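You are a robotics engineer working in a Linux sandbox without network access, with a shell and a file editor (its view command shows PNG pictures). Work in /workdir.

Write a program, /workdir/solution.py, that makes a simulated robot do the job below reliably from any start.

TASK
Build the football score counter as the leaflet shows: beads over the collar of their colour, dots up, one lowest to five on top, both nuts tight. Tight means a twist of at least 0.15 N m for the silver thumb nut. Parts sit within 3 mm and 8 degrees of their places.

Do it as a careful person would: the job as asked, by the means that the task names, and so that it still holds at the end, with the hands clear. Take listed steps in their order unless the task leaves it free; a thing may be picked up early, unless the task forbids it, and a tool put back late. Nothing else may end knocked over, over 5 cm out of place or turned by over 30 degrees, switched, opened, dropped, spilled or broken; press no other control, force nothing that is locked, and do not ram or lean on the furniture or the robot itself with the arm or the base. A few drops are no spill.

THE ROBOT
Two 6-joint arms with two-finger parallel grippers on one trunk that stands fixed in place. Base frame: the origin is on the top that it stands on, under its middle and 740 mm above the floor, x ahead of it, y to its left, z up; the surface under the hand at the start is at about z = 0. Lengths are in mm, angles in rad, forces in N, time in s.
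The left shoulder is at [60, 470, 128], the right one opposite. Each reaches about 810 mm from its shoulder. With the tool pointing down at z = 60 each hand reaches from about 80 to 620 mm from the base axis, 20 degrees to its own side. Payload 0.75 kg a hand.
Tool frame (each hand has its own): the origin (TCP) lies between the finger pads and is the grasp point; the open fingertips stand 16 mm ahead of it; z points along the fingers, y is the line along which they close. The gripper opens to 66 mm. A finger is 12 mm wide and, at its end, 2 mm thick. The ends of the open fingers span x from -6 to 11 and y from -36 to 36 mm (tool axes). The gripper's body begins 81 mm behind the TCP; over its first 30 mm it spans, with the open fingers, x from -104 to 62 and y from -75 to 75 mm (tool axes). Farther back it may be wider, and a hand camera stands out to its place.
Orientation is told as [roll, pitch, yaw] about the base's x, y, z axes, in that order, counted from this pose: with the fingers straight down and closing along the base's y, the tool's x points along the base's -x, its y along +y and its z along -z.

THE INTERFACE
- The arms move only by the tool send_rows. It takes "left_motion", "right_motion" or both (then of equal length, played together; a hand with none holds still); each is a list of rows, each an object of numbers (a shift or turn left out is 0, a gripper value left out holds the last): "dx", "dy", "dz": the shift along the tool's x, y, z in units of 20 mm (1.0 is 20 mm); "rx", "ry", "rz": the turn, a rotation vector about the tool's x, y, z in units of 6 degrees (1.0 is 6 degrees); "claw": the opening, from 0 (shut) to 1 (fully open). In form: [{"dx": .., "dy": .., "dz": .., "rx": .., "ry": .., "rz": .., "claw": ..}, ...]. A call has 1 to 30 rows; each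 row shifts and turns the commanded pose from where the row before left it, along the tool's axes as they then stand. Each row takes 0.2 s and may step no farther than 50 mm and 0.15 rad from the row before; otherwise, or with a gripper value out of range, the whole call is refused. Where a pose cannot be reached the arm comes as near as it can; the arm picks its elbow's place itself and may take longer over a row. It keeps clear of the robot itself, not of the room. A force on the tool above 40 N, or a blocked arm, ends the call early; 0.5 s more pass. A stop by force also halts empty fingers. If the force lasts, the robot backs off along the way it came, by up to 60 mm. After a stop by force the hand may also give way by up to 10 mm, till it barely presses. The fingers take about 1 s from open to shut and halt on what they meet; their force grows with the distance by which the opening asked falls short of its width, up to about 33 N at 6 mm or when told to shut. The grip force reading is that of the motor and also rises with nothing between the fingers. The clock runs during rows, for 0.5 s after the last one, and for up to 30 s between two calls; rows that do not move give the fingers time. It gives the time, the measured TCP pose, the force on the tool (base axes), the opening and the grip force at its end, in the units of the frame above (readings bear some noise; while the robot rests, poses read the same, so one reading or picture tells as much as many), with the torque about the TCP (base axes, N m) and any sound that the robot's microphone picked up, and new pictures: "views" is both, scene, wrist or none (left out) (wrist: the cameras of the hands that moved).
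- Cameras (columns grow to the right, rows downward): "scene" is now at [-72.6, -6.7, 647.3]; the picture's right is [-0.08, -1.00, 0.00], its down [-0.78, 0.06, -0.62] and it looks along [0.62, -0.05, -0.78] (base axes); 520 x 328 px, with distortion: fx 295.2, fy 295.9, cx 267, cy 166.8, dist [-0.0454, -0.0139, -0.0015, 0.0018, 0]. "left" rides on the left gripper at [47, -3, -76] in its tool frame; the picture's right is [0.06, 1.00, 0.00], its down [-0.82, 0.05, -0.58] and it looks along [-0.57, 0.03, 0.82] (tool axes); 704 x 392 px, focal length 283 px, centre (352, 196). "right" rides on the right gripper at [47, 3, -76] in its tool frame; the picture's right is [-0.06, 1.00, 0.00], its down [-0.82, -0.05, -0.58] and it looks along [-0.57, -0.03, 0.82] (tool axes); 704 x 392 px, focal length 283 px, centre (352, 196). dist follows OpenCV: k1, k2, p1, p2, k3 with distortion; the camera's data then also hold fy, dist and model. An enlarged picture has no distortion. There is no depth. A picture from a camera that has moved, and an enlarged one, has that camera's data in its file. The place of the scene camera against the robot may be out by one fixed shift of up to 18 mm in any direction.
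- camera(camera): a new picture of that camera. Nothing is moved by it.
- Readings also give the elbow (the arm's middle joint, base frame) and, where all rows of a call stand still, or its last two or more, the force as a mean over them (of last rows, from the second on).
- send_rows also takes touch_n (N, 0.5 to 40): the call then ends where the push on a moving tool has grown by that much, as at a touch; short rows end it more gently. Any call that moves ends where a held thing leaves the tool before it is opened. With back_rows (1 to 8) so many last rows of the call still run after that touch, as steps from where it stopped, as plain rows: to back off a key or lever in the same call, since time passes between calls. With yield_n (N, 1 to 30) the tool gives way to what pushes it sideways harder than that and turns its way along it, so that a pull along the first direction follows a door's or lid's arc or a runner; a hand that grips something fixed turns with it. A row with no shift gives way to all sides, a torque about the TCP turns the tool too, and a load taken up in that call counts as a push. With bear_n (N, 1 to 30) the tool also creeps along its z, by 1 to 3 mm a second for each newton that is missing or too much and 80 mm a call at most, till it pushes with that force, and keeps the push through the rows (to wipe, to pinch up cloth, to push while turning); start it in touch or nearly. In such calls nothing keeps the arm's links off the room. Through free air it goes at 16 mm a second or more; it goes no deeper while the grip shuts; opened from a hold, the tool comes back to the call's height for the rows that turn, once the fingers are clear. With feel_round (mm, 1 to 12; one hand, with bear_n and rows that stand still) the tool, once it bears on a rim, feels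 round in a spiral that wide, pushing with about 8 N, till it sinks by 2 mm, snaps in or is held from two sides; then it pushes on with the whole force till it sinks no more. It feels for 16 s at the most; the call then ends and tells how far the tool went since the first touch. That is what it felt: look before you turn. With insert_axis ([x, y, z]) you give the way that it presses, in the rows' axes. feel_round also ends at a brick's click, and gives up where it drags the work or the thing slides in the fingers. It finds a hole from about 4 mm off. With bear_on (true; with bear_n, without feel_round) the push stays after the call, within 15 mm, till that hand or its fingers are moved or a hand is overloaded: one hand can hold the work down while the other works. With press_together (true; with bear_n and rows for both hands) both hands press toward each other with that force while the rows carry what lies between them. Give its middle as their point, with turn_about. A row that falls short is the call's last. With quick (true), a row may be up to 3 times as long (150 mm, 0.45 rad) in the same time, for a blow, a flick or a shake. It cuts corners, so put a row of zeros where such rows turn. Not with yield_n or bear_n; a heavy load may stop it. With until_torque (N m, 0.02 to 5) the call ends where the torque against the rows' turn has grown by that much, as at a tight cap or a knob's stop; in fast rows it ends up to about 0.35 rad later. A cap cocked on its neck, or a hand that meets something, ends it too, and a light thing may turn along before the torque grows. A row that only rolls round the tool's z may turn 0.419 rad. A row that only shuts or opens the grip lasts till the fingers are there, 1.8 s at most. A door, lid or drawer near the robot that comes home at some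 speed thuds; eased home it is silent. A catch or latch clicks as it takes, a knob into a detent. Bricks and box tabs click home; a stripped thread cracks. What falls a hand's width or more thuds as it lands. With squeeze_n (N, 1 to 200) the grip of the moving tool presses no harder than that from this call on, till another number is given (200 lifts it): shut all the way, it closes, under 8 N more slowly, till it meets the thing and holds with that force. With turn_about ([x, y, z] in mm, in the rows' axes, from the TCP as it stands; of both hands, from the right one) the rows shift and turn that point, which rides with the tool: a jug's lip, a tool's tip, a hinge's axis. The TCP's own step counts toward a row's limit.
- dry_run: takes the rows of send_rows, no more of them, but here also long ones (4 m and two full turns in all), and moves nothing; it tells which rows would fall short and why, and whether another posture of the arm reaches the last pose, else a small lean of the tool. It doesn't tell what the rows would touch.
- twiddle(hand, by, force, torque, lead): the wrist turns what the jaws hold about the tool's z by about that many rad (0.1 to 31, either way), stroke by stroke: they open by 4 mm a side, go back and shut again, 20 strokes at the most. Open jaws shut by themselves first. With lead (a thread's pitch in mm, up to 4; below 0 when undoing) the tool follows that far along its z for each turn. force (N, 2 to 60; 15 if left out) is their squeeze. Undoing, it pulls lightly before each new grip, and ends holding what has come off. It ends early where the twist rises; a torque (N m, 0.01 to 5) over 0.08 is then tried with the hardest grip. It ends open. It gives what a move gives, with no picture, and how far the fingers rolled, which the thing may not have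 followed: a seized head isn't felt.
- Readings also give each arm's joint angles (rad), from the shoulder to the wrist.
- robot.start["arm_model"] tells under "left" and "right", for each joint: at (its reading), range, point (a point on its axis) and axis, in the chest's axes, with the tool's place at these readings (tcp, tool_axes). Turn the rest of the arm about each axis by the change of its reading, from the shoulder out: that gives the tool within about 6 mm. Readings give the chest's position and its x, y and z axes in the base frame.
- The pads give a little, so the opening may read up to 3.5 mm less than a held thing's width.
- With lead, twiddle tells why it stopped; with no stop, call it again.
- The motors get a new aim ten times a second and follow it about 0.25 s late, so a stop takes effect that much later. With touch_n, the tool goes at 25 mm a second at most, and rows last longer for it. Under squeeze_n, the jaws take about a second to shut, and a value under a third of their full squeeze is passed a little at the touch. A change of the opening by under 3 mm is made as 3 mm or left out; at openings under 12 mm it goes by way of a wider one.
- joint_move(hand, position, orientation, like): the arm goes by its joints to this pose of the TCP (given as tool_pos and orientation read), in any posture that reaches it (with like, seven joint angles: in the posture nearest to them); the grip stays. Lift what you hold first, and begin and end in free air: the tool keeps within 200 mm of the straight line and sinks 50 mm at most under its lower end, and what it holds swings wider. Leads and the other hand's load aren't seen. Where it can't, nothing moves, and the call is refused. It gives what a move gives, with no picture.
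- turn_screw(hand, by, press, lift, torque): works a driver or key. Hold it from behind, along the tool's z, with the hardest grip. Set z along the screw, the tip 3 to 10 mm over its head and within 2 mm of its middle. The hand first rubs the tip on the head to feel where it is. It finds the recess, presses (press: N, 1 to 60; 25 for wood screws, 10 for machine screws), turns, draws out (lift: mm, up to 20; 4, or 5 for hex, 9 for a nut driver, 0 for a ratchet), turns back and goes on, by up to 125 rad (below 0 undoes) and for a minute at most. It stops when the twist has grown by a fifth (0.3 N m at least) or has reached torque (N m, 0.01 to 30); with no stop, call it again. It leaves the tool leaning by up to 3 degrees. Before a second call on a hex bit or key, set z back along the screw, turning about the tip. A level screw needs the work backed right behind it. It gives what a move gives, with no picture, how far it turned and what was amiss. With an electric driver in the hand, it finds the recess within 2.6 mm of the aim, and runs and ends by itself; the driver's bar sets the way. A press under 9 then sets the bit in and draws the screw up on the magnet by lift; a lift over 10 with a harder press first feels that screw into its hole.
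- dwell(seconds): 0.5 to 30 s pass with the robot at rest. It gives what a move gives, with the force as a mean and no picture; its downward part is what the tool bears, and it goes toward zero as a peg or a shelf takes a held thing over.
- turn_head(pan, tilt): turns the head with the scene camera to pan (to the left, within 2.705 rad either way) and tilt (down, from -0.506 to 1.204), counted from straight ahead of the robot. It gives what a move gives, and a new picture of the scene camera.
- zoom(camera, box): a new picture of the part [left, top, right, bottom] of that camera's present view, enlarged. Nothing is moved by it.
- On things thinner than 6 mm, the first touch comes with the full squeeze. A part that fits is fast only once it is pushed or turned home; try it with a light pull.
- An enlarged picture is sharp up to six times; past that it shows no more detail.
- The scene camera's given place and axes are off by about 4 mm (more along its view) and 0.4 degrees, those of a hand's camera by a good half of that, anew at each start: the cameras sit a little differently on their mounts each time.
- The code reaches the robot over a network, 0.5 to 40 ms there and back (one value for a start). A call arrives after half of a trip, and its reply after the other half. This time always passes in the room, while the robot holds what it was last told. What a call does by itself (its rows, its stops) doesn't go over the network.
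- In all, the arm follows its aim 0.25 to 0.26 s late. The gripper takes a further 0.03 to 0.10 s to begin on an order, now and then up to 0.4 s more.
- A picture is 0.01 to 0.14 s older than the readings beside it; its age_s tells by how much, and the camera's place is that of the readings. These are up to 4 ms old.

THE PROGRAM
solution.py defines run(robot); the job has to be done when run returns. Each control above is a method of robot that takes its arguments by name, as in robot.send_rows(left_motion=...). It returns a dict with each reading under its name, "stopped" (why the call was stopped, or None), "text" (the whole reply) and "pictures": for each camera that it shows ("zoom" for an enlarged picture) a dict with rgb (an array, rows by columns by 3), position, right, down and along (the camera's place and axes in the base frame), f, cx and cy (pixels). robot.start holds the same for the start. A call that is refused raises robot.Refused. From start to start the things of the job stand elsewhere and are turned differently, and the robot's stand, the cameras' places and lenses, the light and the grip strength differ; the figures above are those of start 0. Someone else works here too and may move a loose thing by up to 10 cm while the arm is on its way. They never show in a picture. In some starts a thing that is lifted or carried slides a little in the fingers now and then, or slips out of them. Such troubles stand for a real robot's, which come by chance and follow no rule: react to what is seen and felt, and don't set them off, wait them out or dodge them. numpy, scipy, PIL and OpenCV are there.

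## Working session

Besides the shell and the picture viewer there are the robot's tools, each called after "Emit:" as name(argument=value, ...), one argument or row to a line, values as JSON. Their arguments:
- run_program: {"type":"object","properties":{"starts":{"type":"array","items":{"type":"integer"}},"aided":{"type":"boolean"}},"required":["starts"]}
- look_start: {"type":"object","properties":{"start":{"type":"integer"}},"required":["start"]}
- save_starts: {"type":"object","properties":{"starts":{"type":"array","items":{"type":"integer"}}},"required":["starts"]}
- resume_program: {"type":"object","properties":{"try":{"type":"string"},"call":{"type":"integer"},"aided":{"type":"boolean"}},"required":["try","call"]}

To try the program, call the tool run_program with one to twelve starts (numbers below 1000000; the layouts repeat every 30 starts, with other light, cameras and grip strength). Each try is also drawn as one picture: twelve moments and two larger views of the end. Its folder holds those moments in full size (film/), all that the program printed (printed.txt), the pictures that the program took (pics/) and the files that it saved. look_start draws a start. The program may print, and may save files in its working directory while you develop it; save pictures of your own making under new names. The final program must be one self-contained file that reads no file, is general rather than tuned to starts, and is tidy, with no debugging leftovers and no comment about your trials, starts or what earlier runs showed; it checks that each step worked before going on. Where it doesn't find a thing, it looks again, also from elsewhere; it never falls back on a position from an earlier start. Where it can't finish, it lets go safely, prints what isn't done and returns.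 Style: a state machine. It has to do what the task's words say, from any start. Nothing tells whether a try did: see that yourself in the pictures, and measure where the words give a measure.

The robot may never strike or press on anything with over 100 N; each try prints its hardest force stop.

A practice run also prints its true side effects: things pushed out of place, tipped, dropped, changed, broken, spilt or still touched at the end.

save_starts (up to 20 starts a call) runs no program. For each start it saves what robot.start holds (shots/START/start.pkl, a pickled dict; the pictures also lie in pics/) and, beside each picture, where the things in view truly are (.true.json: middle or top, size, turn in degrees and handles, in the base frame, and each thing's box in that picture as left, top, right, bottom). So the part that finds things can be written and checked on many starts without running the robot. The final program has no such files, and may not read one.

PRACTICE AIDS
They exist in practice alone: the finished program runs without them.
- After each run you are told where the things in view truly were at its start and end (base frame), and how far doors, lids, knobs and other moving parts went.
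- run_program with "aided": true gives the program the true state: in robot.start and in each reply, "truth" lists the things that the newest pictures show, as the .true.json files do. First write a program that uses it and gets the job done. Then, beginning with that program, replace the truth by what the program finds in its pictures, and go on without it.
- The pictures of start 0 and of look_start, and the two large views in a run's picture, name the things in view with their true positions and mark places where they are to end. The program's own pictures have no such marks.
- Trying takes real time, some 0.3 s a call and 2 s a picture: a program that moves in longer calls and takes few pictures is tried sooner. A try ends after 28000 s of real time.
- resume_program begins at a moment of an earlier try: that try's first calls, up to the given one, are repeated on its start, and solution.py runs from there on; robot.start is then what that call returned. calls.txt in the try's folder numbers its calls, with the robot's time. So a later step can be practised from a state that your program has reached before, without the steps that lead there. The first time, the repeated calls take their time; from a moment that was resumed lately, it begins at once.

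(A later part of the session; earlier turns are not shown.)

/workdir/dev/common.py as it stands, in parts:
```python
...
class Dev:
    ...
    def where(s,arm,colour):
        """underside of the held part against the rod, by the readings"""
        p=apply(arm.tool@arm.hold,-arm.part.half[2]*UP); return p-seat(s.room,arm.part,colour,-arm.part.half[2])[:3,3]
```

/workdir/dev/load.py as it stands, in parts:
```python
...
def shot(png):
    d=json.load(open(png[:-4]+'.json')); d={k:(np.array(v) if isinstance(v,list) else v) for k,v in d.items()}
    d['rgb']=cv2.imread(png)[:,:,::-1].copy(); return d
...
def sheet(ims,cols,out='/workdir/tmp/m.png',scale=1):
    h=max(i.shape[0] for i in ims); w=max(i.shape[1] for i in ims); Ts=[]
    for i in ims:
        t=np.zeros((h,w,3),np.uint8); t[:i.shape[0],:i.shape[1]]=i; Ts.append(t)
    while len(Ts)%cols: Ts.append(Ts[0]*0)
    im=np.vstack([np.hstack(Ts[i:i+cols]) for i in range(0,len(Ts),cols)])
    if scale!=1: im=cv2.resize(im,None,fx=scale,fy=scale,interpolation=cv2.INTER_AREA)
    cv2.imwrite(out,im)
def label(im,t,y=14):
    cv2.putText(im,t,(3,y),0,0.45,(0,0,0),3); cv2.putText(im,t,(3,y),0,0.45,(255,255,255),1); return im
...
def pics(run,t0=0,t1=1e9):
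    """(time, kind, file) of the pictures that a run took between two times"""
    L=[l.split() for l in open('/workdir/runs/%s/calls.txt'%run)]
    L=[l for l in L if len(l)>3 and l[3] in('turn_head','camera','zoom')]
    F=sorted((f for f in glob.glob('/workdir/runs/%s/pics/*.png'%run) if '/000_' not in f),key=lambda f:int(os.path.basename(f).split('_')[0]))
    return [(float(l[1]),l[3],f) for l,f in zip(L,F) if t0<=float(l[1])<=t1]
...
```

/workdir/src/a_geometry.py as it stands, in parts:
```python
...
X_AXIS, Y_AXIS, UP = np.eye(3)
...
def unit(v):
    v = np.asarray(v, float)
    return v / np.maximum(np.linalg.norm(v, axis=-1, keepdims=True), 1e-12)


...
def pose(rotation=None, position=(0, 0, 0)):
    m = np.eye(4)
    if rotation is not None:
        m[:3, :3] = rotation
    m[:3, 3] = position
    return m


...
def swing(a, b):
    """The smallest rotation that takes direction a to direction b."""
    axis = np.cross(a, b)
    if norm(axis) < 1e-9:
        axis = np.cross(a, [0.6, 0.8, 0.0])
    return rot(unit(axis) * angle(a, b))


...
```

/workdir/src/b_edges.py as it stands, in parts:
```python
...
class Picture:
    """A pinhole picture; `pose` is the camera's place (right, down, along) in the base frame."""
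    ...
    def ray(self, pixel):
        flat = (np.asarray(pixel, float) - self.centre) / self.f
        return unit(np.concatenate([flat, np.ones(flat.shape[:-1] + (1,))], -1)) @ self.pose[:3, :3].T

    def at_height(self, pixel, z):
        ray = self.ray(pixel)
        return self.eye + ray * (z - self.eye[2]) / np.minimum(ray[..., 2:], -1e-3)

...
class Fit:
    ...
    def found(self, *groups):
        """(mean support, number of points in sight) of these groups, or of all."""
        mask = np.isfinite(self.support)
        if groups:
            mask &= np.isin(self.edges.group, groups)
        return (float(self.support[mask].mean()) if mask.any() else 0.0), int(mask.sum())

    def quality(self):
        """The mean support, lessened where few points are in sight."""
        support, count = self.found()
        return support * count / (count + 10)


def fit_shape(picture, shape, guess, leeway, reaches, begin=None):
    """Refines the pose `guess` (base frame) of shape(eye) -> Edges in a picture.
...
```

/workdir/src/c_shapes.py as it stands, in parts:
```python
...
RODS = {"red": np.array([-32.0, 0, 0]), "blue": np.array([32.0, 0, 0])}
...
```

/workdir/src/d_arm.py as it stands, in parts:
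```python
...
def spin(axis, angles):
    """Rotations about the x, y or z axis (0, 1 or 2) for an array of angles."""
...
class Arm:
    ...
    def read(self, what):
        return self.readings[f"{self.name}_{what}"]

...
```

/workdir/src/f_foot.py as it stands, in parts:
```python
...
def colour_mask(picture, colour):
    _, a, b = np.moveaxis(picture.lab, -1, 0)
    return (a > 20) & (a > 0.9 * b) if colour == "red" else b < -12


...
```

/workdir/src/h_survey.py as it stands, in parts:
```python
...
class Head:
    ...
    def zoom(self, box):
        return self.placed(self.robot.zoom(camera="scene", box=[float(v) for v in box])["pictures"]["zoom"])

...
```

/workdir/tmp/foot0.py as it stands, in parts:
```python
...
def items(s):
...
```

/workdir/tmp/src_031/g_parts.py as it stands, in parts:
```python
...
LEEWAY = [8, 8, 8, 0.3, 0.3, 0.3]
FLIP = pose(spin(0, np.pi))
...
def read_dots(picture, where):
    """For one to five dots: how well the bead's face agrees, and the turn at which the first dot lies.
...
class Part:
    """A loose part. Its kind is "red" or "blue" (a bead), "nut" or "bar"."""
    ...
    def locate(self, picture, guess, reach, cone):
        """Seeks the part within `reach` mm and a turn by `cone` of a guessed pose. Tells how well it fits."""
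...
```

```bash
cd /workdir && cat > tmp/t21.py <<'E'
exec(open('/workdir/dev/load.py').read())
ims=[]
for run,t0,t1 in (('032_start313',202,218),('032_start312',255,290),('032_start308',425,441),('032_start309',372,400)):
    for t,k,f in pics(run,t0,t1):
        d=json.load(open(f[:-4]+'.json'))
        if k=='zoom' and d['position'][2]<450:
            ims.append(label(cv2.resize(cv2.imread(f),(352,196)),'%s %.0f %s'%(run[-3:],t,os.path.basename(f))))
print(len(ims)); sheet(ims[:20],4)
E
python tmp/t21.py; awk '/^36[0-9] /{p=1} /^42[0-9] /{p=0} p' runs/032_start309/log.txt | grep "close\|plan\|seen red [03]\|lay" | cut -c1-120
```

```text
18
  seen red 0 [349.79 225.47  17.34] tilt 90.26 q 0.72
  seen red 0 [405.72 413.05  25.73] tilt 97.96 q 0.15
  seen red 0 [392.66 473.08  15.9 ] tilt 44.29 q 0.27
  seen red 0 [375.66 489.    25.2 ] tilt 127.24 q 0.13
  seen red 0 [440.66 358.53  20.49] tilt 66.95 q 0.35
  seen red 0 [426.72 437.42   9.79] tilt 56.22 q 0.37
  seen red 0 [376.61 389.99  16.93] tilt 86.78 q 0.21
  seen red 0 [330.83 -21.93 177.29] tilt 73.36 q 0.23
  plan the red bead 0 [345.7  223.25  23.22] tilt 90.26 left cost 28.21 hold [1.73 0.   8.  ] [ 49.62   0.   -28.65]
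  close the red bead 3 by [-3.56 -0.69 -0.46] tilt 90.38 turned 0.85 q 0.78
  plan the red bead 3 [342.14 222.57  22.76] tilt 90.38 left cost 9.36 hold [0. 0. 9.] [ 42.58  -0.   -38.34]
  close the red bead 3 by [-0.12  0.05 -0.3 ] tilt 90.29 turned 0.16 q 0.79
  close the red bead 3 by [ 0.2  -0.55  0.38] tilt 90.43 turned 0.17 q 0.65
  close the red bead 3 by [ 1.03 -0.46 -0.46] tilt 90.89 turned 0.82 q 0.64
  close the red bead 3 by [ 0.12  0.41 -0.23] tilt 0.71 turned 1.14 q 0.79
  plan the blue bead 3 [ 269.57 -128.47   16.94] tilt 0.00 right cost 12.16 hold [ 0.42 -0.   10.96] [-11.91   0.   -56.
  close the blue bead 3 by [ 2.12 -0.78 -0.76] tilt 0.31 turned 0.31 q 0.79
  close the blue bead 3 by [ 0.14 -0.2   0.15] tilt 0.47 turned 0.47 q 0.76
  close the blue bead 3 by [0.46 0.31 0.25] tilt 0.38 turned 0.09 q 0.83
  close the blue bead 3 by [-0.23  0.31  0.13] tilt 0.25 turned 0.39 q 0.82
  plan the red bead 4 [376.96  79.34  17.06] tilt 0.00 left cost 13.91 hold [ 2.35  0.   12.24] [-33.68   0.   -46.35]
  close the red bead 4 by [-1.55 -0.82 -0.38] tilt 0.40 turned 0.40 q 0.85
  close the red bead 4 by [-0.27 -0.07  0.35] tilt 0.49 turned 0.49 q 0.76
  close the red bead 1 by [ 0.96 -0.04  0.85] tilt 0.84 turned 0.75 q 0.60
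  lay the red bead 1 [319.3  124.29  30.25] tilt 4.03 tool 32.00 15.44
  plan the red bead 4 [317.16 126.64  17.01] tilt 0.00 left cost 15.18 hold [ 0.42  0.   10.96] [-11.91  -0.   -56.04]
  close the red bead 4 by [-1.49 -1.18 -0.1 ] tilt 0.27 turned 0.27 q 0.80
  close the red bead 4 by [-0.59 -0.09  0.55] tilt 0.41 turned 0.41 q 0.79
  close the red bead 4 by [-0.82 -1.07  0.28] tilt 0.68 turned 0.37 q 0.83
  close the red bead 4 by [-0.43 -0.37 -0.14] tilt 0.20 turned 0.05 q 0.78
  plan the blue bead 4 [ 251.66 -329.26   16.77] tilt 0.00 right cost 9.71 hold [ 0.42  0.   10.96] [-11.91  -0.   -56.0
  close the blue bead 4 by [ 5.85 -3.06 -0.42] tilt 0.24 turned 0.24 q 0.82
  close the blue bead 4 by [0.56 0.38 0.49] tilt 0.26 turned 0.26 q 0.79
  close the blue bead 4 by [0.18 0.97 0.  ] tilt 0.64 turned 0.30 q 0.88
  close the blue bead 4 by [ 0.28 -0.53  0.27] tilt 0.07 turned 0.22 q 0.87
  plan the red bead 5 [289.26 186.84  16.98] tilt 0.00 left cost 12.68 hold [ 0.42  0.   10.96] [-11.91  -0.   -56.04]
  close the red bead 5 by [-2.92 -2.02 -0.3 ] tilt 0.36 turned 0.36 q 0.81
  close the red bead 5 by [0.27 0.   0.26] tilt 0.42 turned 0.42 q 0.78
  close the red bead 5 by [-1.1  -0.57  0.4 ] tilt 0.31 turned 0.28 q 0.81
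  close the red bead 5 by [-0.06 -0.48 -0.09] tilt 0.54 turned 0.04 q 0.80
  plan the blue bead 5 [ 397.01 -174.26   17.18] tilt 0.00 right cost 7.23 hold [ 0.42  0.   10.96] [-11.91  -0.   -56.0
  close the blue bead 5 by [ 3.32  0.45 -0.6 ] tilt 0.43 turned 0.43 q 0.82
  close the blue bead 5 by [ 0.11 -0.5   0.19] tilt 0.35 turned 0.35 q 0.80
  close the blue bead 5 by [2.08 0.48 0.4 ] tilt 0.46 turned 0.48 q 0.85
  close the blue bead 5 by [-0.15 -0.35 -0.18] tilt 0.19 turned 0.16 q 0.87
  plan the end bar [461.81  82.22   7.54] tilt 0.82 left cost 10.83 hold [ 0.83  0.   12.91] [-11.91   0.   -56.04]
  close the end bar by [-1.23  0.95  1.1 ] tilt 0.80 turned 0.42 q 0.74
  close the end bar by [-0.88 -0.03 -0.76] tilt 0.49 turned 0.33 q 0.72
  close the end bar by [-2.97 -0.75  0.27] tilt 0.63 turned 0.68 q 0.69
  plan the end bar [394.47  42.61  12.5 ] tilt 4.57 left cost 3.36 hold [0. 0. 9.] [-11.91  -0.   -56.04]
  close the end bar by [ 0.29 -0.16  1.44] tilt 5.18 turned 0.63 q 0.75
  close the end bar by [-0.01 -0.26 -0.49] tilt 5.04 turned 0.27 q 0.76
  close the end bar by [-0.81 -0.19  0.48] tilt 5.06 turned 0.94 q 0.67
  close the end bar by [ 0.38  0.1  -0.49] tilt 0.62 turned 0.43 q 0.61
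  plan a thumb nut [406.27 196.1   17.23] tilt 0.00 left cost 20.00 hold [ 0.    0.   12.37] [  0.    0.  -57.3]
  close a thumb nut by [-1.11 -3.7  -4.07] tilt 12.30 turned 12.30 q 0.57
  close a thumb nut by [-2.08  2.97  4.07] tilt 0.14 turned 12.27 q 0.74
  close a thumb nut by [-0.09 -0.23 -0.15] tilt 0.32 turned 0.20 q 0.53
  plan a thumb nut [405.39 197.93  17.48] tilt 0.00 left cost 20.02 hold [ 0.    0.   12.37] [ -0.   -0.  -57.3]
  close a thumb nut by [-2.52 -0.55 -1.26] tilt 0.38 turned 0.38 q 0.81
  close a thumb nut by [-0.32  0.11  0.76] tilt 0.27 turned 0.27 q 0.73
  plan a thumb nut [407.27 200.17  17.54] tilt 0.00 left cost 20.42 hold [ 0.    0.   12.37] [ -0.   -0.  -57.3]
  close a thumb nut by [-2.73 -0.22 -1.01] tilt 0.23 turned 0.23 q 0.72
  close a thumb nut by [-0.36 -0.13  0.12] tilt 0.18 turned 0.18 q 0.73
  close a thumb nut by [-1.69  0.2   0.47] tilt 0.20 turned 0.30 q 0.54
  close a thumb nut by [ 0.03  0.71 -0.26] tilt 0.55 turned 0.59 q 0.71
  close a thumb nut by [ 0.11 -0.27  0.01] tilt 0.42 turned 0.27 q 0.77
  close a thumb nut by [ 0.38 -0.02 -0.93] tilt 0.44 turned 0.44 q 0.78
  close a thumb nut by [-0.08  0.26 -0.75] tilt 0.47 turned 0.47 q 0.78
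  close a thumb nut by [-0.34 -0.45 -0.98] tilt 0.47 turned 0.47 q 0.77
  close a thumb nut by [-0.26  0.49 -0.16] tilt 0.39 turned 0.39 q 0.77
  close a thumb nut by [-0.32  0.36 -1.53] tilt 0.41 turned 0.41 q 0.77
  close a thumb nut by [ 0.28  0.32 -0.66] tilt 0.40 turned 0.40 q 0.79
  close a thumb nut by [-1.67 -0.15 -0.59] tilt 0.58 turned 0.58 q 0.75
  plan a thumb nut [ 416.94 -285.01   17.36] tilt 0.00 right cost 19.91 hold [ 0.    0.   12.37] [  0.    0.  -57.3]
  close a thumb nut by [ 5.3   0.46 -0.59] tilt 0.87 turned 0.87 q 0.71
  close a thumb nut by [ 0.03 -0.32  0.29] tilt 0.51 turned 0.51 q 0.75
  close a thumb nut by [ 0.33 -0.68  0.38] tilt 0.53 turned 0.66 q 0.58
  lay a thumb nut [ 342.71 -225.12   28.91] tilt 0.10 tool 0.00 20.02
  plan a thumb nut [ 339.53 -225.43   17.28] tilt 0.00 right cost 20.16 hold [ 0.    0.   12.37] [ -0.    0.  -57.3]
  close a thumb nut by [ 3.87 -0.64 -0.47] tilt 0.56 turned 0.56 q 0.74
  close a thumb nut by [0.21 0.26 0.02] tilt 0.37 turned 0.37 q 0.73
  close a thumb nut by [-0.65  0.44  0.43] tilt 1.00 turned 1.16 q 0.62
  lay a thumb nut [ 300.53 -278.18   28.28] tilt 0.40 tool 0.00 20.29
  plan a thumb nut [ 296.23 -277.37   17.56] tilt 0.00 right cost 19.80 hold [ 0.    0.   12.37] [  0.    0.  -57.3]
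  close a thumb nut by [ 4.98 -1.18 -0.82] tilt 0.29 turned 0.29 q 0.74
  close a thumb nut by [ 0.37 -0.26  0.02] tilt 0.35 turned 0.35 q 0.72
  close a thumb nut by [-0.09  0.39  0.41] tilt 0.54 turned 0.79 q 0.64
  close a thumb nut by [0.46 0.01 0.09] tilt 0.17 turned 0.32 q 0.66
  close a thumb nut by [ 0.02 -1.1  -0.2 ] tilt 0.47 turned 0.75 q 0.76
  close a thumb nut by [-0.01 -0.34 -1.08] tilt 0.44 turned 0.44 q 0.75
  close a thumb nut by [ 0.08  0.51 -0.65] tilt 0.58 turned 0.58 q 0.75
  close a thumb nut by [ 0.1  -0.11 -1.03] tilt 0.57 turned 0.57 q 0.77
  close a thumb nut by [-0.14  0.12 -0.78] tilt 0.55 turned 0.55 q 0.74
  close a thumb nut by [ 0.16  0.16 -0.75] tilt 0.54 turned 0.54 q 0.75
  close a thumb nut by [-0.23 -0.22 -0.72] tilt 0.55 turned 0.55 q 0.75
  close a thumb nut by [ 0.42  0.22 -0.55] tilt 0.36 turned 0.36 q 0.75
```

View /workdir/tmp/m.png

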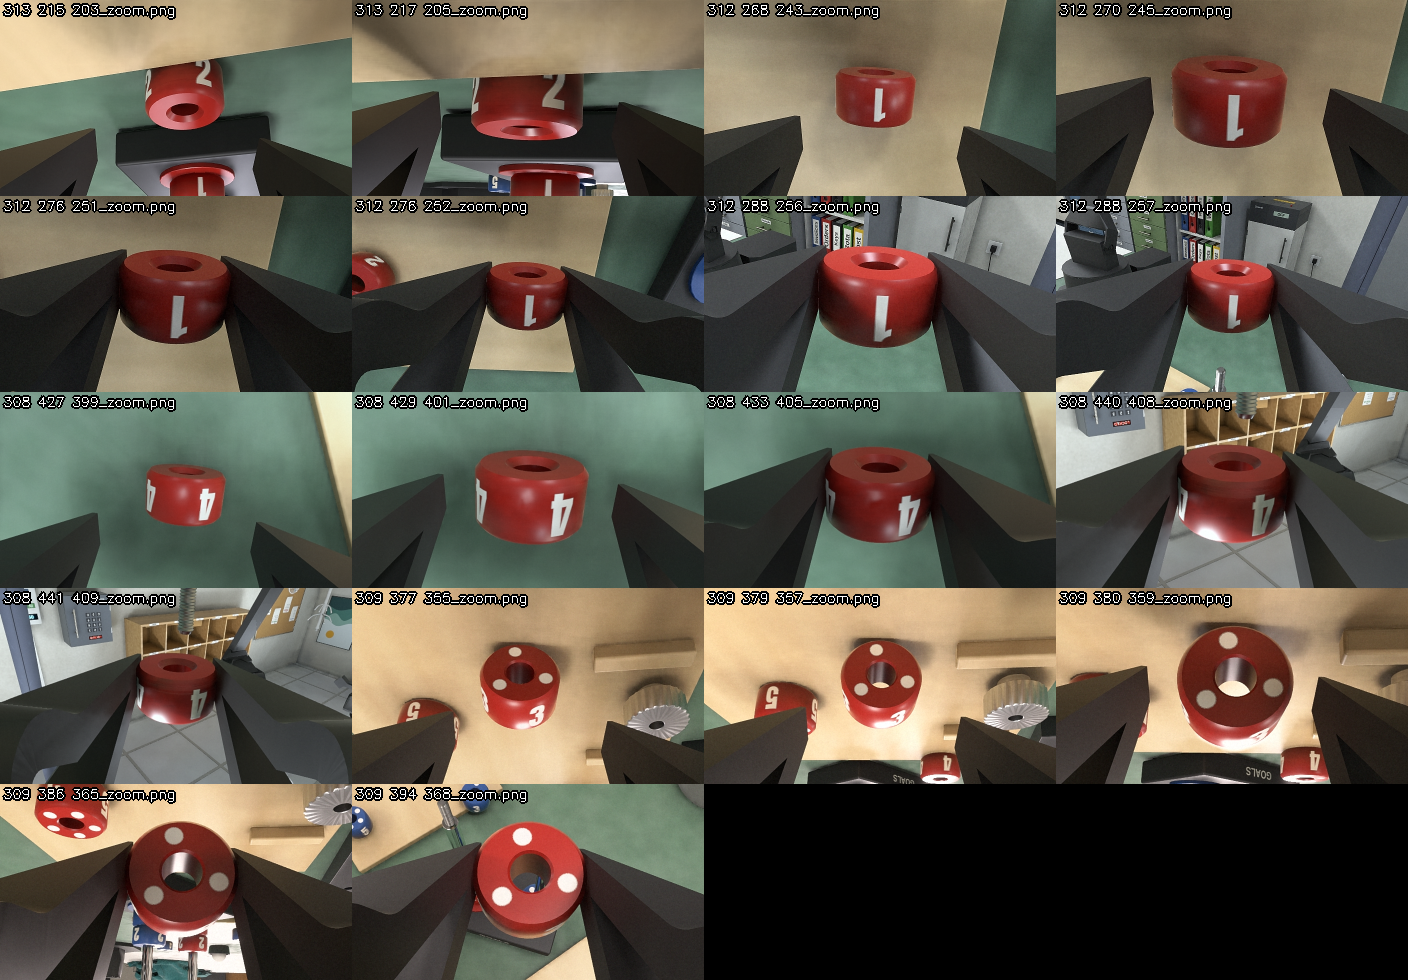

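```bash
cd /workdir && cat > tmp/t22.py <<'E'
exec(open('/workdir/dev/load.py').read())
os.chdir('/tmp')
import random
rec=[]
def read(self, picture, where, near):
    side = unit(picture.eye - where[:3, 3]) @ where[:3, 2]
    facing = where if side > 0 else where @ FLIP
    agreement, angles, whole = read_dots(picture, facing)
    best = int(agreement.argmax())
    plain=fit_shape(picture, self.shape, where, LEEWAY, [near, 3])
    r=dict(side=abs(side),ag=agreement[best],best=best+1,plain=plain.quality(),po=plain.found('outline')[0],ph=plain.found('hole')[0],whole=whole)
    self.fit=plain
    if agreement[best] >= 0.7 and abs(side) >= 0.25:
        fit = fit_shape(picture, functools.partial(bead_shape, colour=self.kind, dots=best + 1),
                    facing @ pose(spin(2, angles[best])), LEEWAY, [2 * near, near, 3])
        a=read_dots(picture, fit.pose)[0]
        r.update(q=fit.quality(),d=fit.found('dots')[0],o=fit.found('outline')[0],h=fit.found('hole')[0],ag2=a[best],other=np.delete(a,best).max()); self.fit=fit
    self.r=r
    return self.fit
Part.read=read
jobs=[]
for run,t0,t1,p in [('032_start313',195,480,1),('032_start312',119,370,1),('032_start308',369,600,1),('032_start323',227,300,1),('032_start323',490,580,1),('032_start309',253,420,1)]+[(os.path.basename(r),60,480,.15) for r in glob.glob('/workdir/runs/031*')]:
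    for t,k,f in pics(run,t0,t1):
        d=json.load(open(f[:-4]+'.json'))
        if k=='zoom' and d['position'][2]<450 and random.Random(f).random()<p: jobs.append((run,t,f))
print(len(jobs))
for run,t,f in jobs:
    pic=Picture(shot(f)); m={c:colour_mask(pic,c)[130:260,280:420].mean() for c in RODS}; c=max(m,key=m.get)
    if m[c]<.25: continue
    best=None
    for span in (81,58):
        depth=pic.f*span/392; ray=pic.ray(np.array([352,196.])); centre=pic.eye+ray*depth/(ray@pic.pose[:3,2])
        part=Part(c,None); q=part.locate(pic,pose(swing(UP,-ray),centre),7,1.6)
        if best is None or part.r['plain']>best.r['plain']: best=part
    rec.append((run,t,f,best.r,best.pose))
pickle.dump(rec,open('/workdir/tmp/t22.pkl','wb'))
E
time python tmp/t22.py; python - <<'E'
import pickle,numpy as np
rec=pickle.load(open('/workdir/tmp/t22.pkl','rb'))
R=[(r[0][-3:],round(r[1]),r[3]) for r in rec if 'd' in r[3]]
print(len(rec),len(R))
print('dots pct',np.percentile([r[2]['d'] for r in R],[1,5,10,25,50]).round(2))
for a,t,r in sorted(R,key=lambda r:r[2]['d'])[:24]: print(a,t,' '.join('%s %.2f'%kv for kv in r.items()))
E
```

```text
221
196 114
dots pct [0.15 0.72 0.81 0.89 0.95]
312 298 side 0.45 ag 0.87 best 1.00 plain 0.47 po 0.63 ph 0.17 whole 1.00 q 0.48 d 0.03 o 0.72 h 0.23 ag2 0.10 other 0.09
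313 452 side 0.26 ag 0.73 best 1.00 plain 0.32 po 0.36 ph 0.00 whole 1.00 q 0.27 d 0.13 o 0.35 h 0.23 ag2 0.72 other 0.59
313 310 side 0.46 ag 0.91 best 1.00 plain 0.28 po 0.31 ph 0.31 whole 1.00 q 0.30 d 0.29 o 0.33 h 0.35 ag2 0.88 other 0.63
313 356 side 0.92 ag 0.95 best 4.00 plain 0.29 po 0.13 ph 0.74 whole 1.00 q 0.33 d 0.36 o 0.18 h 0.71 ag2 0.97 other 0.66
309 380 side 0.92 ag 0.98 best 3.00 plain 0.67 po 0.66 ph 0.88 whole 1.00 q 0.65 d 0.62 o 0.66 h 0.85 ag2 0.98 other 0.53
313 264 side 0.91 ag 0.97 best 4.00 plain 0.29 po 0.12 ph 0.75 whole 1.00 q 0.43 d 0.63 o 0.22 h 0.70 ag2 0.98 other 0.65
309 356 side 0.75 ag 0.98 best 3.00 plain 0.67 po 0.67 ph 0.92 whole 1.00 q 0.69 d 0.77 o 0.65 h 0.92 ag2 0.98 other 0.50
309 386 side 0.95 ag 0.98 best 3.00 plain 0.52 po 0.44 ph 0.87 whole 1.00 q 0.59 d 0.78 o 0.44 h 0.85 ag2 0.98 other 0.55
144 357 side 0.88 ag 0.89 best 4.00 plain 0.47 po 0.63 ph 0.26 whole 1.00 q 0.58 d 0.80 o 0.40 h 0.77 ag2 0.98 other 0.65
146 327 side 0.88 ag 0.96 best 3.00 plain 0.65 po 0.64 ph 0.90 whole 1.00 q 0.68 d 0.80 o 0.64 h 0.85 ag2 0.96 other 0.59
148 242 side 0.87 ag 0.98 best 3.00 plain 0.64 po 0.60 ph 0.94 whole 1.00 q 0.68 d 0.80 o 0.60 h 0.92 ag2 0.98 other 0.49
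148 231 side 0.91 ag 0.98 best 3.00 plain 0.73 po 0.75 ph 0.91 whole 1.00 q 0.73 d 0.81 o 0.70 h 0.91 ag2 0.98 other 0.49
144 289 side 0.88 ag 0.98 best 3.00 plain 0.59 po 0.55 ph 0.86 whole 1.00 q 0.64 d 0.82 o 0.54 h 0.83 ag2 0.98 other 0.49
146 332 side 0.87 ag 0.98 best 3.00 plain 0.65 po 0.62 ph 0.91 whole 1.00 q 0.69 d 0.82 o 0.62 h 0.87 ag2 0.98 other 0.50
145 318 side 0.87 ag 0.99 best 3.00 plain 0.65 po 0.64 ph 0.88 whole 1.00 q 0.70 d 0.83 o 0.64 h 0.87 ag2 0.98 other 0.50
148 162 side 0.89 ag 0.98 best 2.00 plain 0.54 po 0.45 ph 0.90 whole 1.00 q 0.60 d 0.83 o 0.46 h 0.90 ag2 0.98 other 0.67
135 435 side 0.74 ag 0.98 best 5.00 plain 0.75 po 0.85 ph 0.78 whole 1.00 q 0.78 d 0.84 o 0.83 h 0.78 ag2 0.98 other 0.43
160 246 side 0.63 ag 0.95 best 3.00 plain 0.61 po 0.61 ph 0.88 whole 1.00 q 0.69 d 0.85 o 0.63 h 0.86 ag2 0.95 other 0.60
309 350 side 0.80 ag 0.99 best 3.00 plain 0.74 po 0.76 ph 0.94 whole 1.00 q 0.77 d 0.85 o 0.76 h 0.95 ag2 0.98 other 0.49
160 405 side 0.78 ag 0.99 best 5.00 plain 0.55 po 0.52 ph 0.84 whole 1.00 q 0.66 d 0.85 o 0.51 h 0.85 ag2 0.98 other 0.41
313 318 side 0.96 ag 0.99 best 3.00 plain 0.60 po 0.52 ph 0.97 whole 1.00 q 0.79 d 0.86 o 0.77 h 0.98 ag2 0.98 other 0.49
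309 394 side 0.95 ag 0.99 best 3.00 plain 0.69 po 0.66 ph 0.97 whole 1.00 q 0.73 d 0.86 o 0.65 h 0.97 ag2 0.98 other 0.49
309 379 side 0.87 ag 0.98 best 3.00 plain 0.77 po 0.80 ph 0.95 whole 1.00 q 0.79 d 0.86 o 0.79 h 0.93 ag2 0.98 other 0.50
313 363 side 0.96 ag 0.99 best 3.00 plain 0.37 po 0.16 ph 0.98 whole 1.00 q 0.79 d 0.86 o 0.77 h 0.97 ag2 0.98 other 0.49
real	1m7.440s
user	1m5.517s
sys	0m0.476s
```

```bash
cd /workdir && python - <<'E'
s=open('tmp/t22.py').read()
s=s.replace("d['position'][2]<450 and random.Random(f).random()<p","d['position'][2]>550 and d['fx' if 'fx' in d else 'f']>1700 and random.Random(f).random()<p*.6")
s=s.replace("colour_mask(pic,c)[130:260,280:420]","colour_mask(pic,c)[130:200,220:300]")
s=s.replace("for span in (81,58):","for span in (1,):").replace("depth=pic.f*span/392; ray=pic.ray(np.array([352,196.])); centre=pic.eye+ray*depth/(ray@pic.pose[:3,2])","centre=pic.at_height(pic.size/2,14)").replace("pose(swing(UP,-ray),centre),7,1.6","pose(None,centre),16,1.6").replace('t22.pkl','t23.pkl')
open('tmp/t23.py','w').write(s)
E
time python tmp/t23.py; python - <<'E'
import pickle,numpy as np
rec=pickle.load(open('/workdir/tmp/t23.pkl','rb'))
R=[(r[0][-3:],round(r[1]),r[3]) for r in rec if 'd' in r[3] and r[3]['q']>.4]
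print(len(rec),len(R))
print('dots pct',np.percentile([r[2]['d'] for r in R],[1,5,10,25,50]).round(2),np.percentile([r[2]['h'] for r in R],[1,5,10,25,50]).round(2))
for a,t,r in sorted(R,key=lambda r:min(r[2]['d'],r[2]['h']))[:12]: print(a,t,' '.join('%s %.2f'%kv for kv in r.items()))
E
```

```text
2
2 2
dots pct [0.98 0.98 0.98 0.98 0.98] [0.95 0.95 0.95 0.95 0.96]
144 427 side 0.81 ag 0.99 best 5.00 plain 0.71 po 0.71 ph 0.94 whole 1.00 q 0.81 d 0.98 o 0.69 h 0.95 ag2 0.98 other 0.43
149 317 side 0.77 ag 0.99 best 4.00 plain 0.84 po 0.91 ph 0.97 whole 1.00 q 0.89 d 0.98 o 0.91 h 0.97 ag2 0.98 other 0.65
real	0m1.456s
user	0m1.607s
sys	0m0.048s
```

```bash
cd /workdir && python - <<'E'
import glob,json,collections
c=collections.Counter()
for f in glob.glob('/workdir/runs/031_start14*/pics/*zoom.json'):
    d=json.load(open(f))
    if d['position'][2]>550: c[round(d['f'],-2)]+=1
print(c)
E
sed -i "s/d\['fx' if 'fx' in d else 'f'\]>1700/d['f']>2300/" tmp/t23.py; grep -n "jobs.append" tmp/t23.py
```

```text
Counter({900.0: 293, 800.0: 283, 700.0: 275, 1000.0: 80, 1500.0: 37, 1800.0: 31, 1600.0: 29, 1700.0: 21, 1300.0: 8, 1400.0: 8})
25:        if k=='zoom' and d['position'][2]>550 and d['f']>2300 and random.Random(f).random()<p*.6: jobs.append((run,t,f))
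```

```bash
cd /workdir && sed -i "s/d\['f'\]>2300 and random.Random(f).random()<p\*.6/d['f']>1450 and random.Random(f).random()<p*5/" tmp/t23.py; time python tmp/t23.py; python - <<'E'
import pickle,numpy as np
rec=pickle.load(open('/workdir/tmp/t23.pkl','rb'))
R=[(r[0][-3:],round(r[1]),r[3]) for r in rec if 'd' in r[3] and r[3]['q']>.4]
print(len(rec),len(R))
print('dots pct',np.percentile([r[2]['d'] for r in R],[1,5,10,25,50]).round(2),np.percentile([r[2]['h'] for r in R],[1,5,10,25,50]).round(2))
for a,t,r in sorted(R,key=lambda r:min(r[2]['d'],r[2]['h']))[:12]: print(a,t,' '.join('%s %.2f'%kv for kv in r.items()))
E
ls runs/031_start144/pics | wc -l; grep -c "zoom\|camera" runs/031_start144/calls.txt
```

```text
227
194 159
dots pct [0.94 0.96 0.96 0.97 0.98] [0.72 0.87 0.9  0.94 0.96]
323 278 side 0.63 ag 0.96 best 2.00 plain 0.72 po 0.85 ph 0.61 whole 1.00 q 0.77 d 0.97 o 0.85 h 0.61 ag2 0.97 other 0.67
308 546 side 0.62 ag 0.96 best 4.00 plain 0.76 po 0.91 ph 0.65 whole 1.00 q 0.83 d 0.97 o 0.89 h 0.67 ag2 0.98 other 0.64
313 434 side 0.27 ag 0.94 best 2.00 plain 0.73 po 0.83 ph 0.74 whole 1.00 q 0.77 d 0.94 o 0.82 h 0.75 ag2 0.95 other 0.66
309 300 side 0.63 ag 0.96 best 2.00 plain 0.80 po 0.94 ph 0.70 whole 1.00 q 0.83 d 0.95 o 0.93 h 0.76 ag2 0.97 other 0.67
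146 393 side 0.56 ag 0.97 best 4.00 plain 0.77 po 0.87 ph 0.80 whole 1.00 q 0.83 d 0.97 o 0.87 h 0.77 ag2 0.98 other 0.64
312 261 side 0.48 ag 0.99 best 1.00 plain 0.85 po 0.95 ph 0.89 whole 1.00 q 0.85 d 0.94 o 0.95 h 0.85 ag2 0.99 other 0.68
136 405 side 0.44 ag 0.99 best 5.00 plain 0.79 po 0.89 ph 0.83 whole 1.00 q 0.86 d 0.97 o 0.88 h 0.86 ag2 0.98 other 0.46
313 476 side 0.60 ag 0.98 best 2.00 plain 0.77 po 0.85 ph 0.86 whole 1.00 q 0.81 d 0.98 o 0.84 h 0.87 ag2 0.98 other 0.66
313 388 side 0.47 ag 0.97 best 5.00 plain 0.76 po 0.83 ph 0.85 whole 1.00 q 0.84 d 0.97 o 0.83 h 0.87 ag2 0.98 other 0.47
148 348 side 0.39 ag 0.98 best 4.00 plain 0.81 po 0.90 ph 0.86 whole 1.00 q 0.87 d 0.98 o 0.90 h 0.87 ag2 0.97 other 0.64
146 94 side 0.76 ag 0.98 best 3.00 plain 0.75 po 0.81 ph 0.87 whole 1.00 q 0.81 d 0.97 o 0.80 h 0.87 ag2 0.98 other 0.50
323 539 side 0.39 ag 0.94 best 5.00 plain 0.74 po 0.81 ph 0.86 whole 1.00 q 0.82 d 0.96 o 0.77 h 0.88 ag2 0.97 other 0.50
518
255
real	1m41.321s
user	1m41.047s
sys	0m0.212s
```

```bash
cd /workdir && grep -n -B8 -A3 "lay the red bead 1" runs/032_start309/log.txt | cut -c1-120; grep -c "" runs/032_start309/log.txt; cat > tmp/t21.py <<'E'
exec(open('/workdir/dev/load.py').read())
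ims=[]
for run,t0,t1 in (('032_start309',428,455),('032_start306',523,545)):
    for t,k,f in pics(run,t0,t1):
        d=json.load(open(f[:-4]+'.json'))
        if d['position'][2]<450 or (run[-1]=='6' and 1000<d['f']):
            ims.append(label(cv2.resize(cv2.imread(f),(528,294)),'%s %.0f %s'%(run[-3:],t,os.path.basename(f))))
print(len(ims)); sheet(ims[:9],3)
E
python tmp/t21.py; awk '/^522 /{p=1} /^57[0-9] /{p=0} p' runs/032_start306/log.txt | cut -c1-130 | head -30; grep -n "" runs/032_start306/calls.txt | awk '$2>519 && $2<530' | cut -c1-100
```

```text
261-453 PICK
262-  close the red bead 4 by [-1.55 -0.82 -0.38] tilt 0.40 turned 0.40 q 0.85
263-  close the red bead 4 by [-0.27 -0.07  0.35] tilt 0.49 turned 0.49 q 0.76
264-  miss [ 0.55 -0.32 -2.85] [-0.4   1.7   0.13]
265-  close the red bead 1 by [ 0.96 -0.04  0.85] tilt 0.84 turned 0.75 q 0.60
266-  hold [ 3.29 -0.21 10.55] axis [-33.7   -0.26 -46.34] open 30.40 force 32.60
267-467 AIM
268-467 LAY_DOWN
269:  lay the red bead 1 [319.3  124.29  30.25] tilt 4.03 tool 32.00 15.44
270-480 SURVEY
271-  scene foot [ 1.75  0.65 -0.22] [ 0.4  -0.46 -0.59] [0.81 0.71 0.92 0.95]
272-  at [310.69  -5.8 ] 128.71 over 1.95
596
14
522 RECOVER
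524 SURVEY
  scene foot [0.66 0.7  0.03] [0.35 0.02 0.47] [0.82 0.78 0.85 0.95]
  at [249.03  44.36] -15.89 over -18.74
  seat the end bar height 5.54 aside 10.56 tilt 7.37 q 0.22
527 FIND_PART
  seen bar 0 [346.71 212.17   7.58] tilt 25.62 q 0.28
  seen bar 0 [290.05 394.13  18.54] tilt 12.45 q 0.22
  seen bar 0 [346.39 211.96   8.03] tilt 25.37 q 0.29
  seen bar 0 [242.84  35.68 179.23] tilt 39.05 q 0.26
  seen bar 0 [253.96  42.2  165.53] tilt 38.52 q 0.16
  seen bar 0 [ 169.87 -289.13   15.61] tilt 29.96 q 0.55
  seen bar 0 [242.78  49.21 171.87] tilt 27.67 q 0.29
537 CHOOSE_GRASP
  plan the end bar [ 168.66 -250.44   38.55] tilt 29.96 right cost 68.02 hold [ 0. -0.  9.] [ 11.91   0.   -56.04]
537 PICK
  close the end bar by [-6.43  3.9   3.61] tilt 18.37 turned 13.10 q 0.24
TROUBLE 544 PICK the end bar the end bar is not where it was seen
544 RECOVER
547 SURVEY
  scene foot [0.6  0.66 0.07] [0.34 0.04 0.45] [0.81 0.77 0.85 0.95]
  at [249.03  44.36] -15.89 over -18.74
  seat the end bar height -1.54 aside 6.67 tilt 9.66 q 0.24
552 FIND_PART
  seen bar 0 [360.44 211.54   8.82] tilt 20.57 q 0.26
  seen bar 0 [288.66 392.24  21.24] tilt 11.80 q 0.22
  seen bar 0 [352.65 213.88   2.97] tilt 19.59 q 0.28
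  seen bar 0 [244.1   35.82 177.22] tilt 36.30 q 0.26
  seen bar 0 [254.54  46.48 172.19] tilt 40.21 q 0.20
  seen bar 0 [ 168.21 -293.35   13.36] tilt 30.02 q 0.54
448:448 519.1 s send_rows
449:449 519.1 s camera
450:450 521.3 s send_rows
451:451 522.5 s send_rows
452:452 523.2 s joint_move
453:453 524.2 s send_rows
454:454 526.7 s send_rows
455:455 526.7 s camera
456:456 526.8 s zoom
457:457 526.8 s zoom
458:458 526.8 s zoom
459:459 526.9 s zoom
460:460 526.9 s zoom
461:461 526.9 s zoom
462:462 527.2 s zoom
463:463 527.3 s zoom
464:464 527.4 s zoom
465:465 527.8 s zoom
466:466 528.0 s zoom
467:467 528.1 s zoom
```

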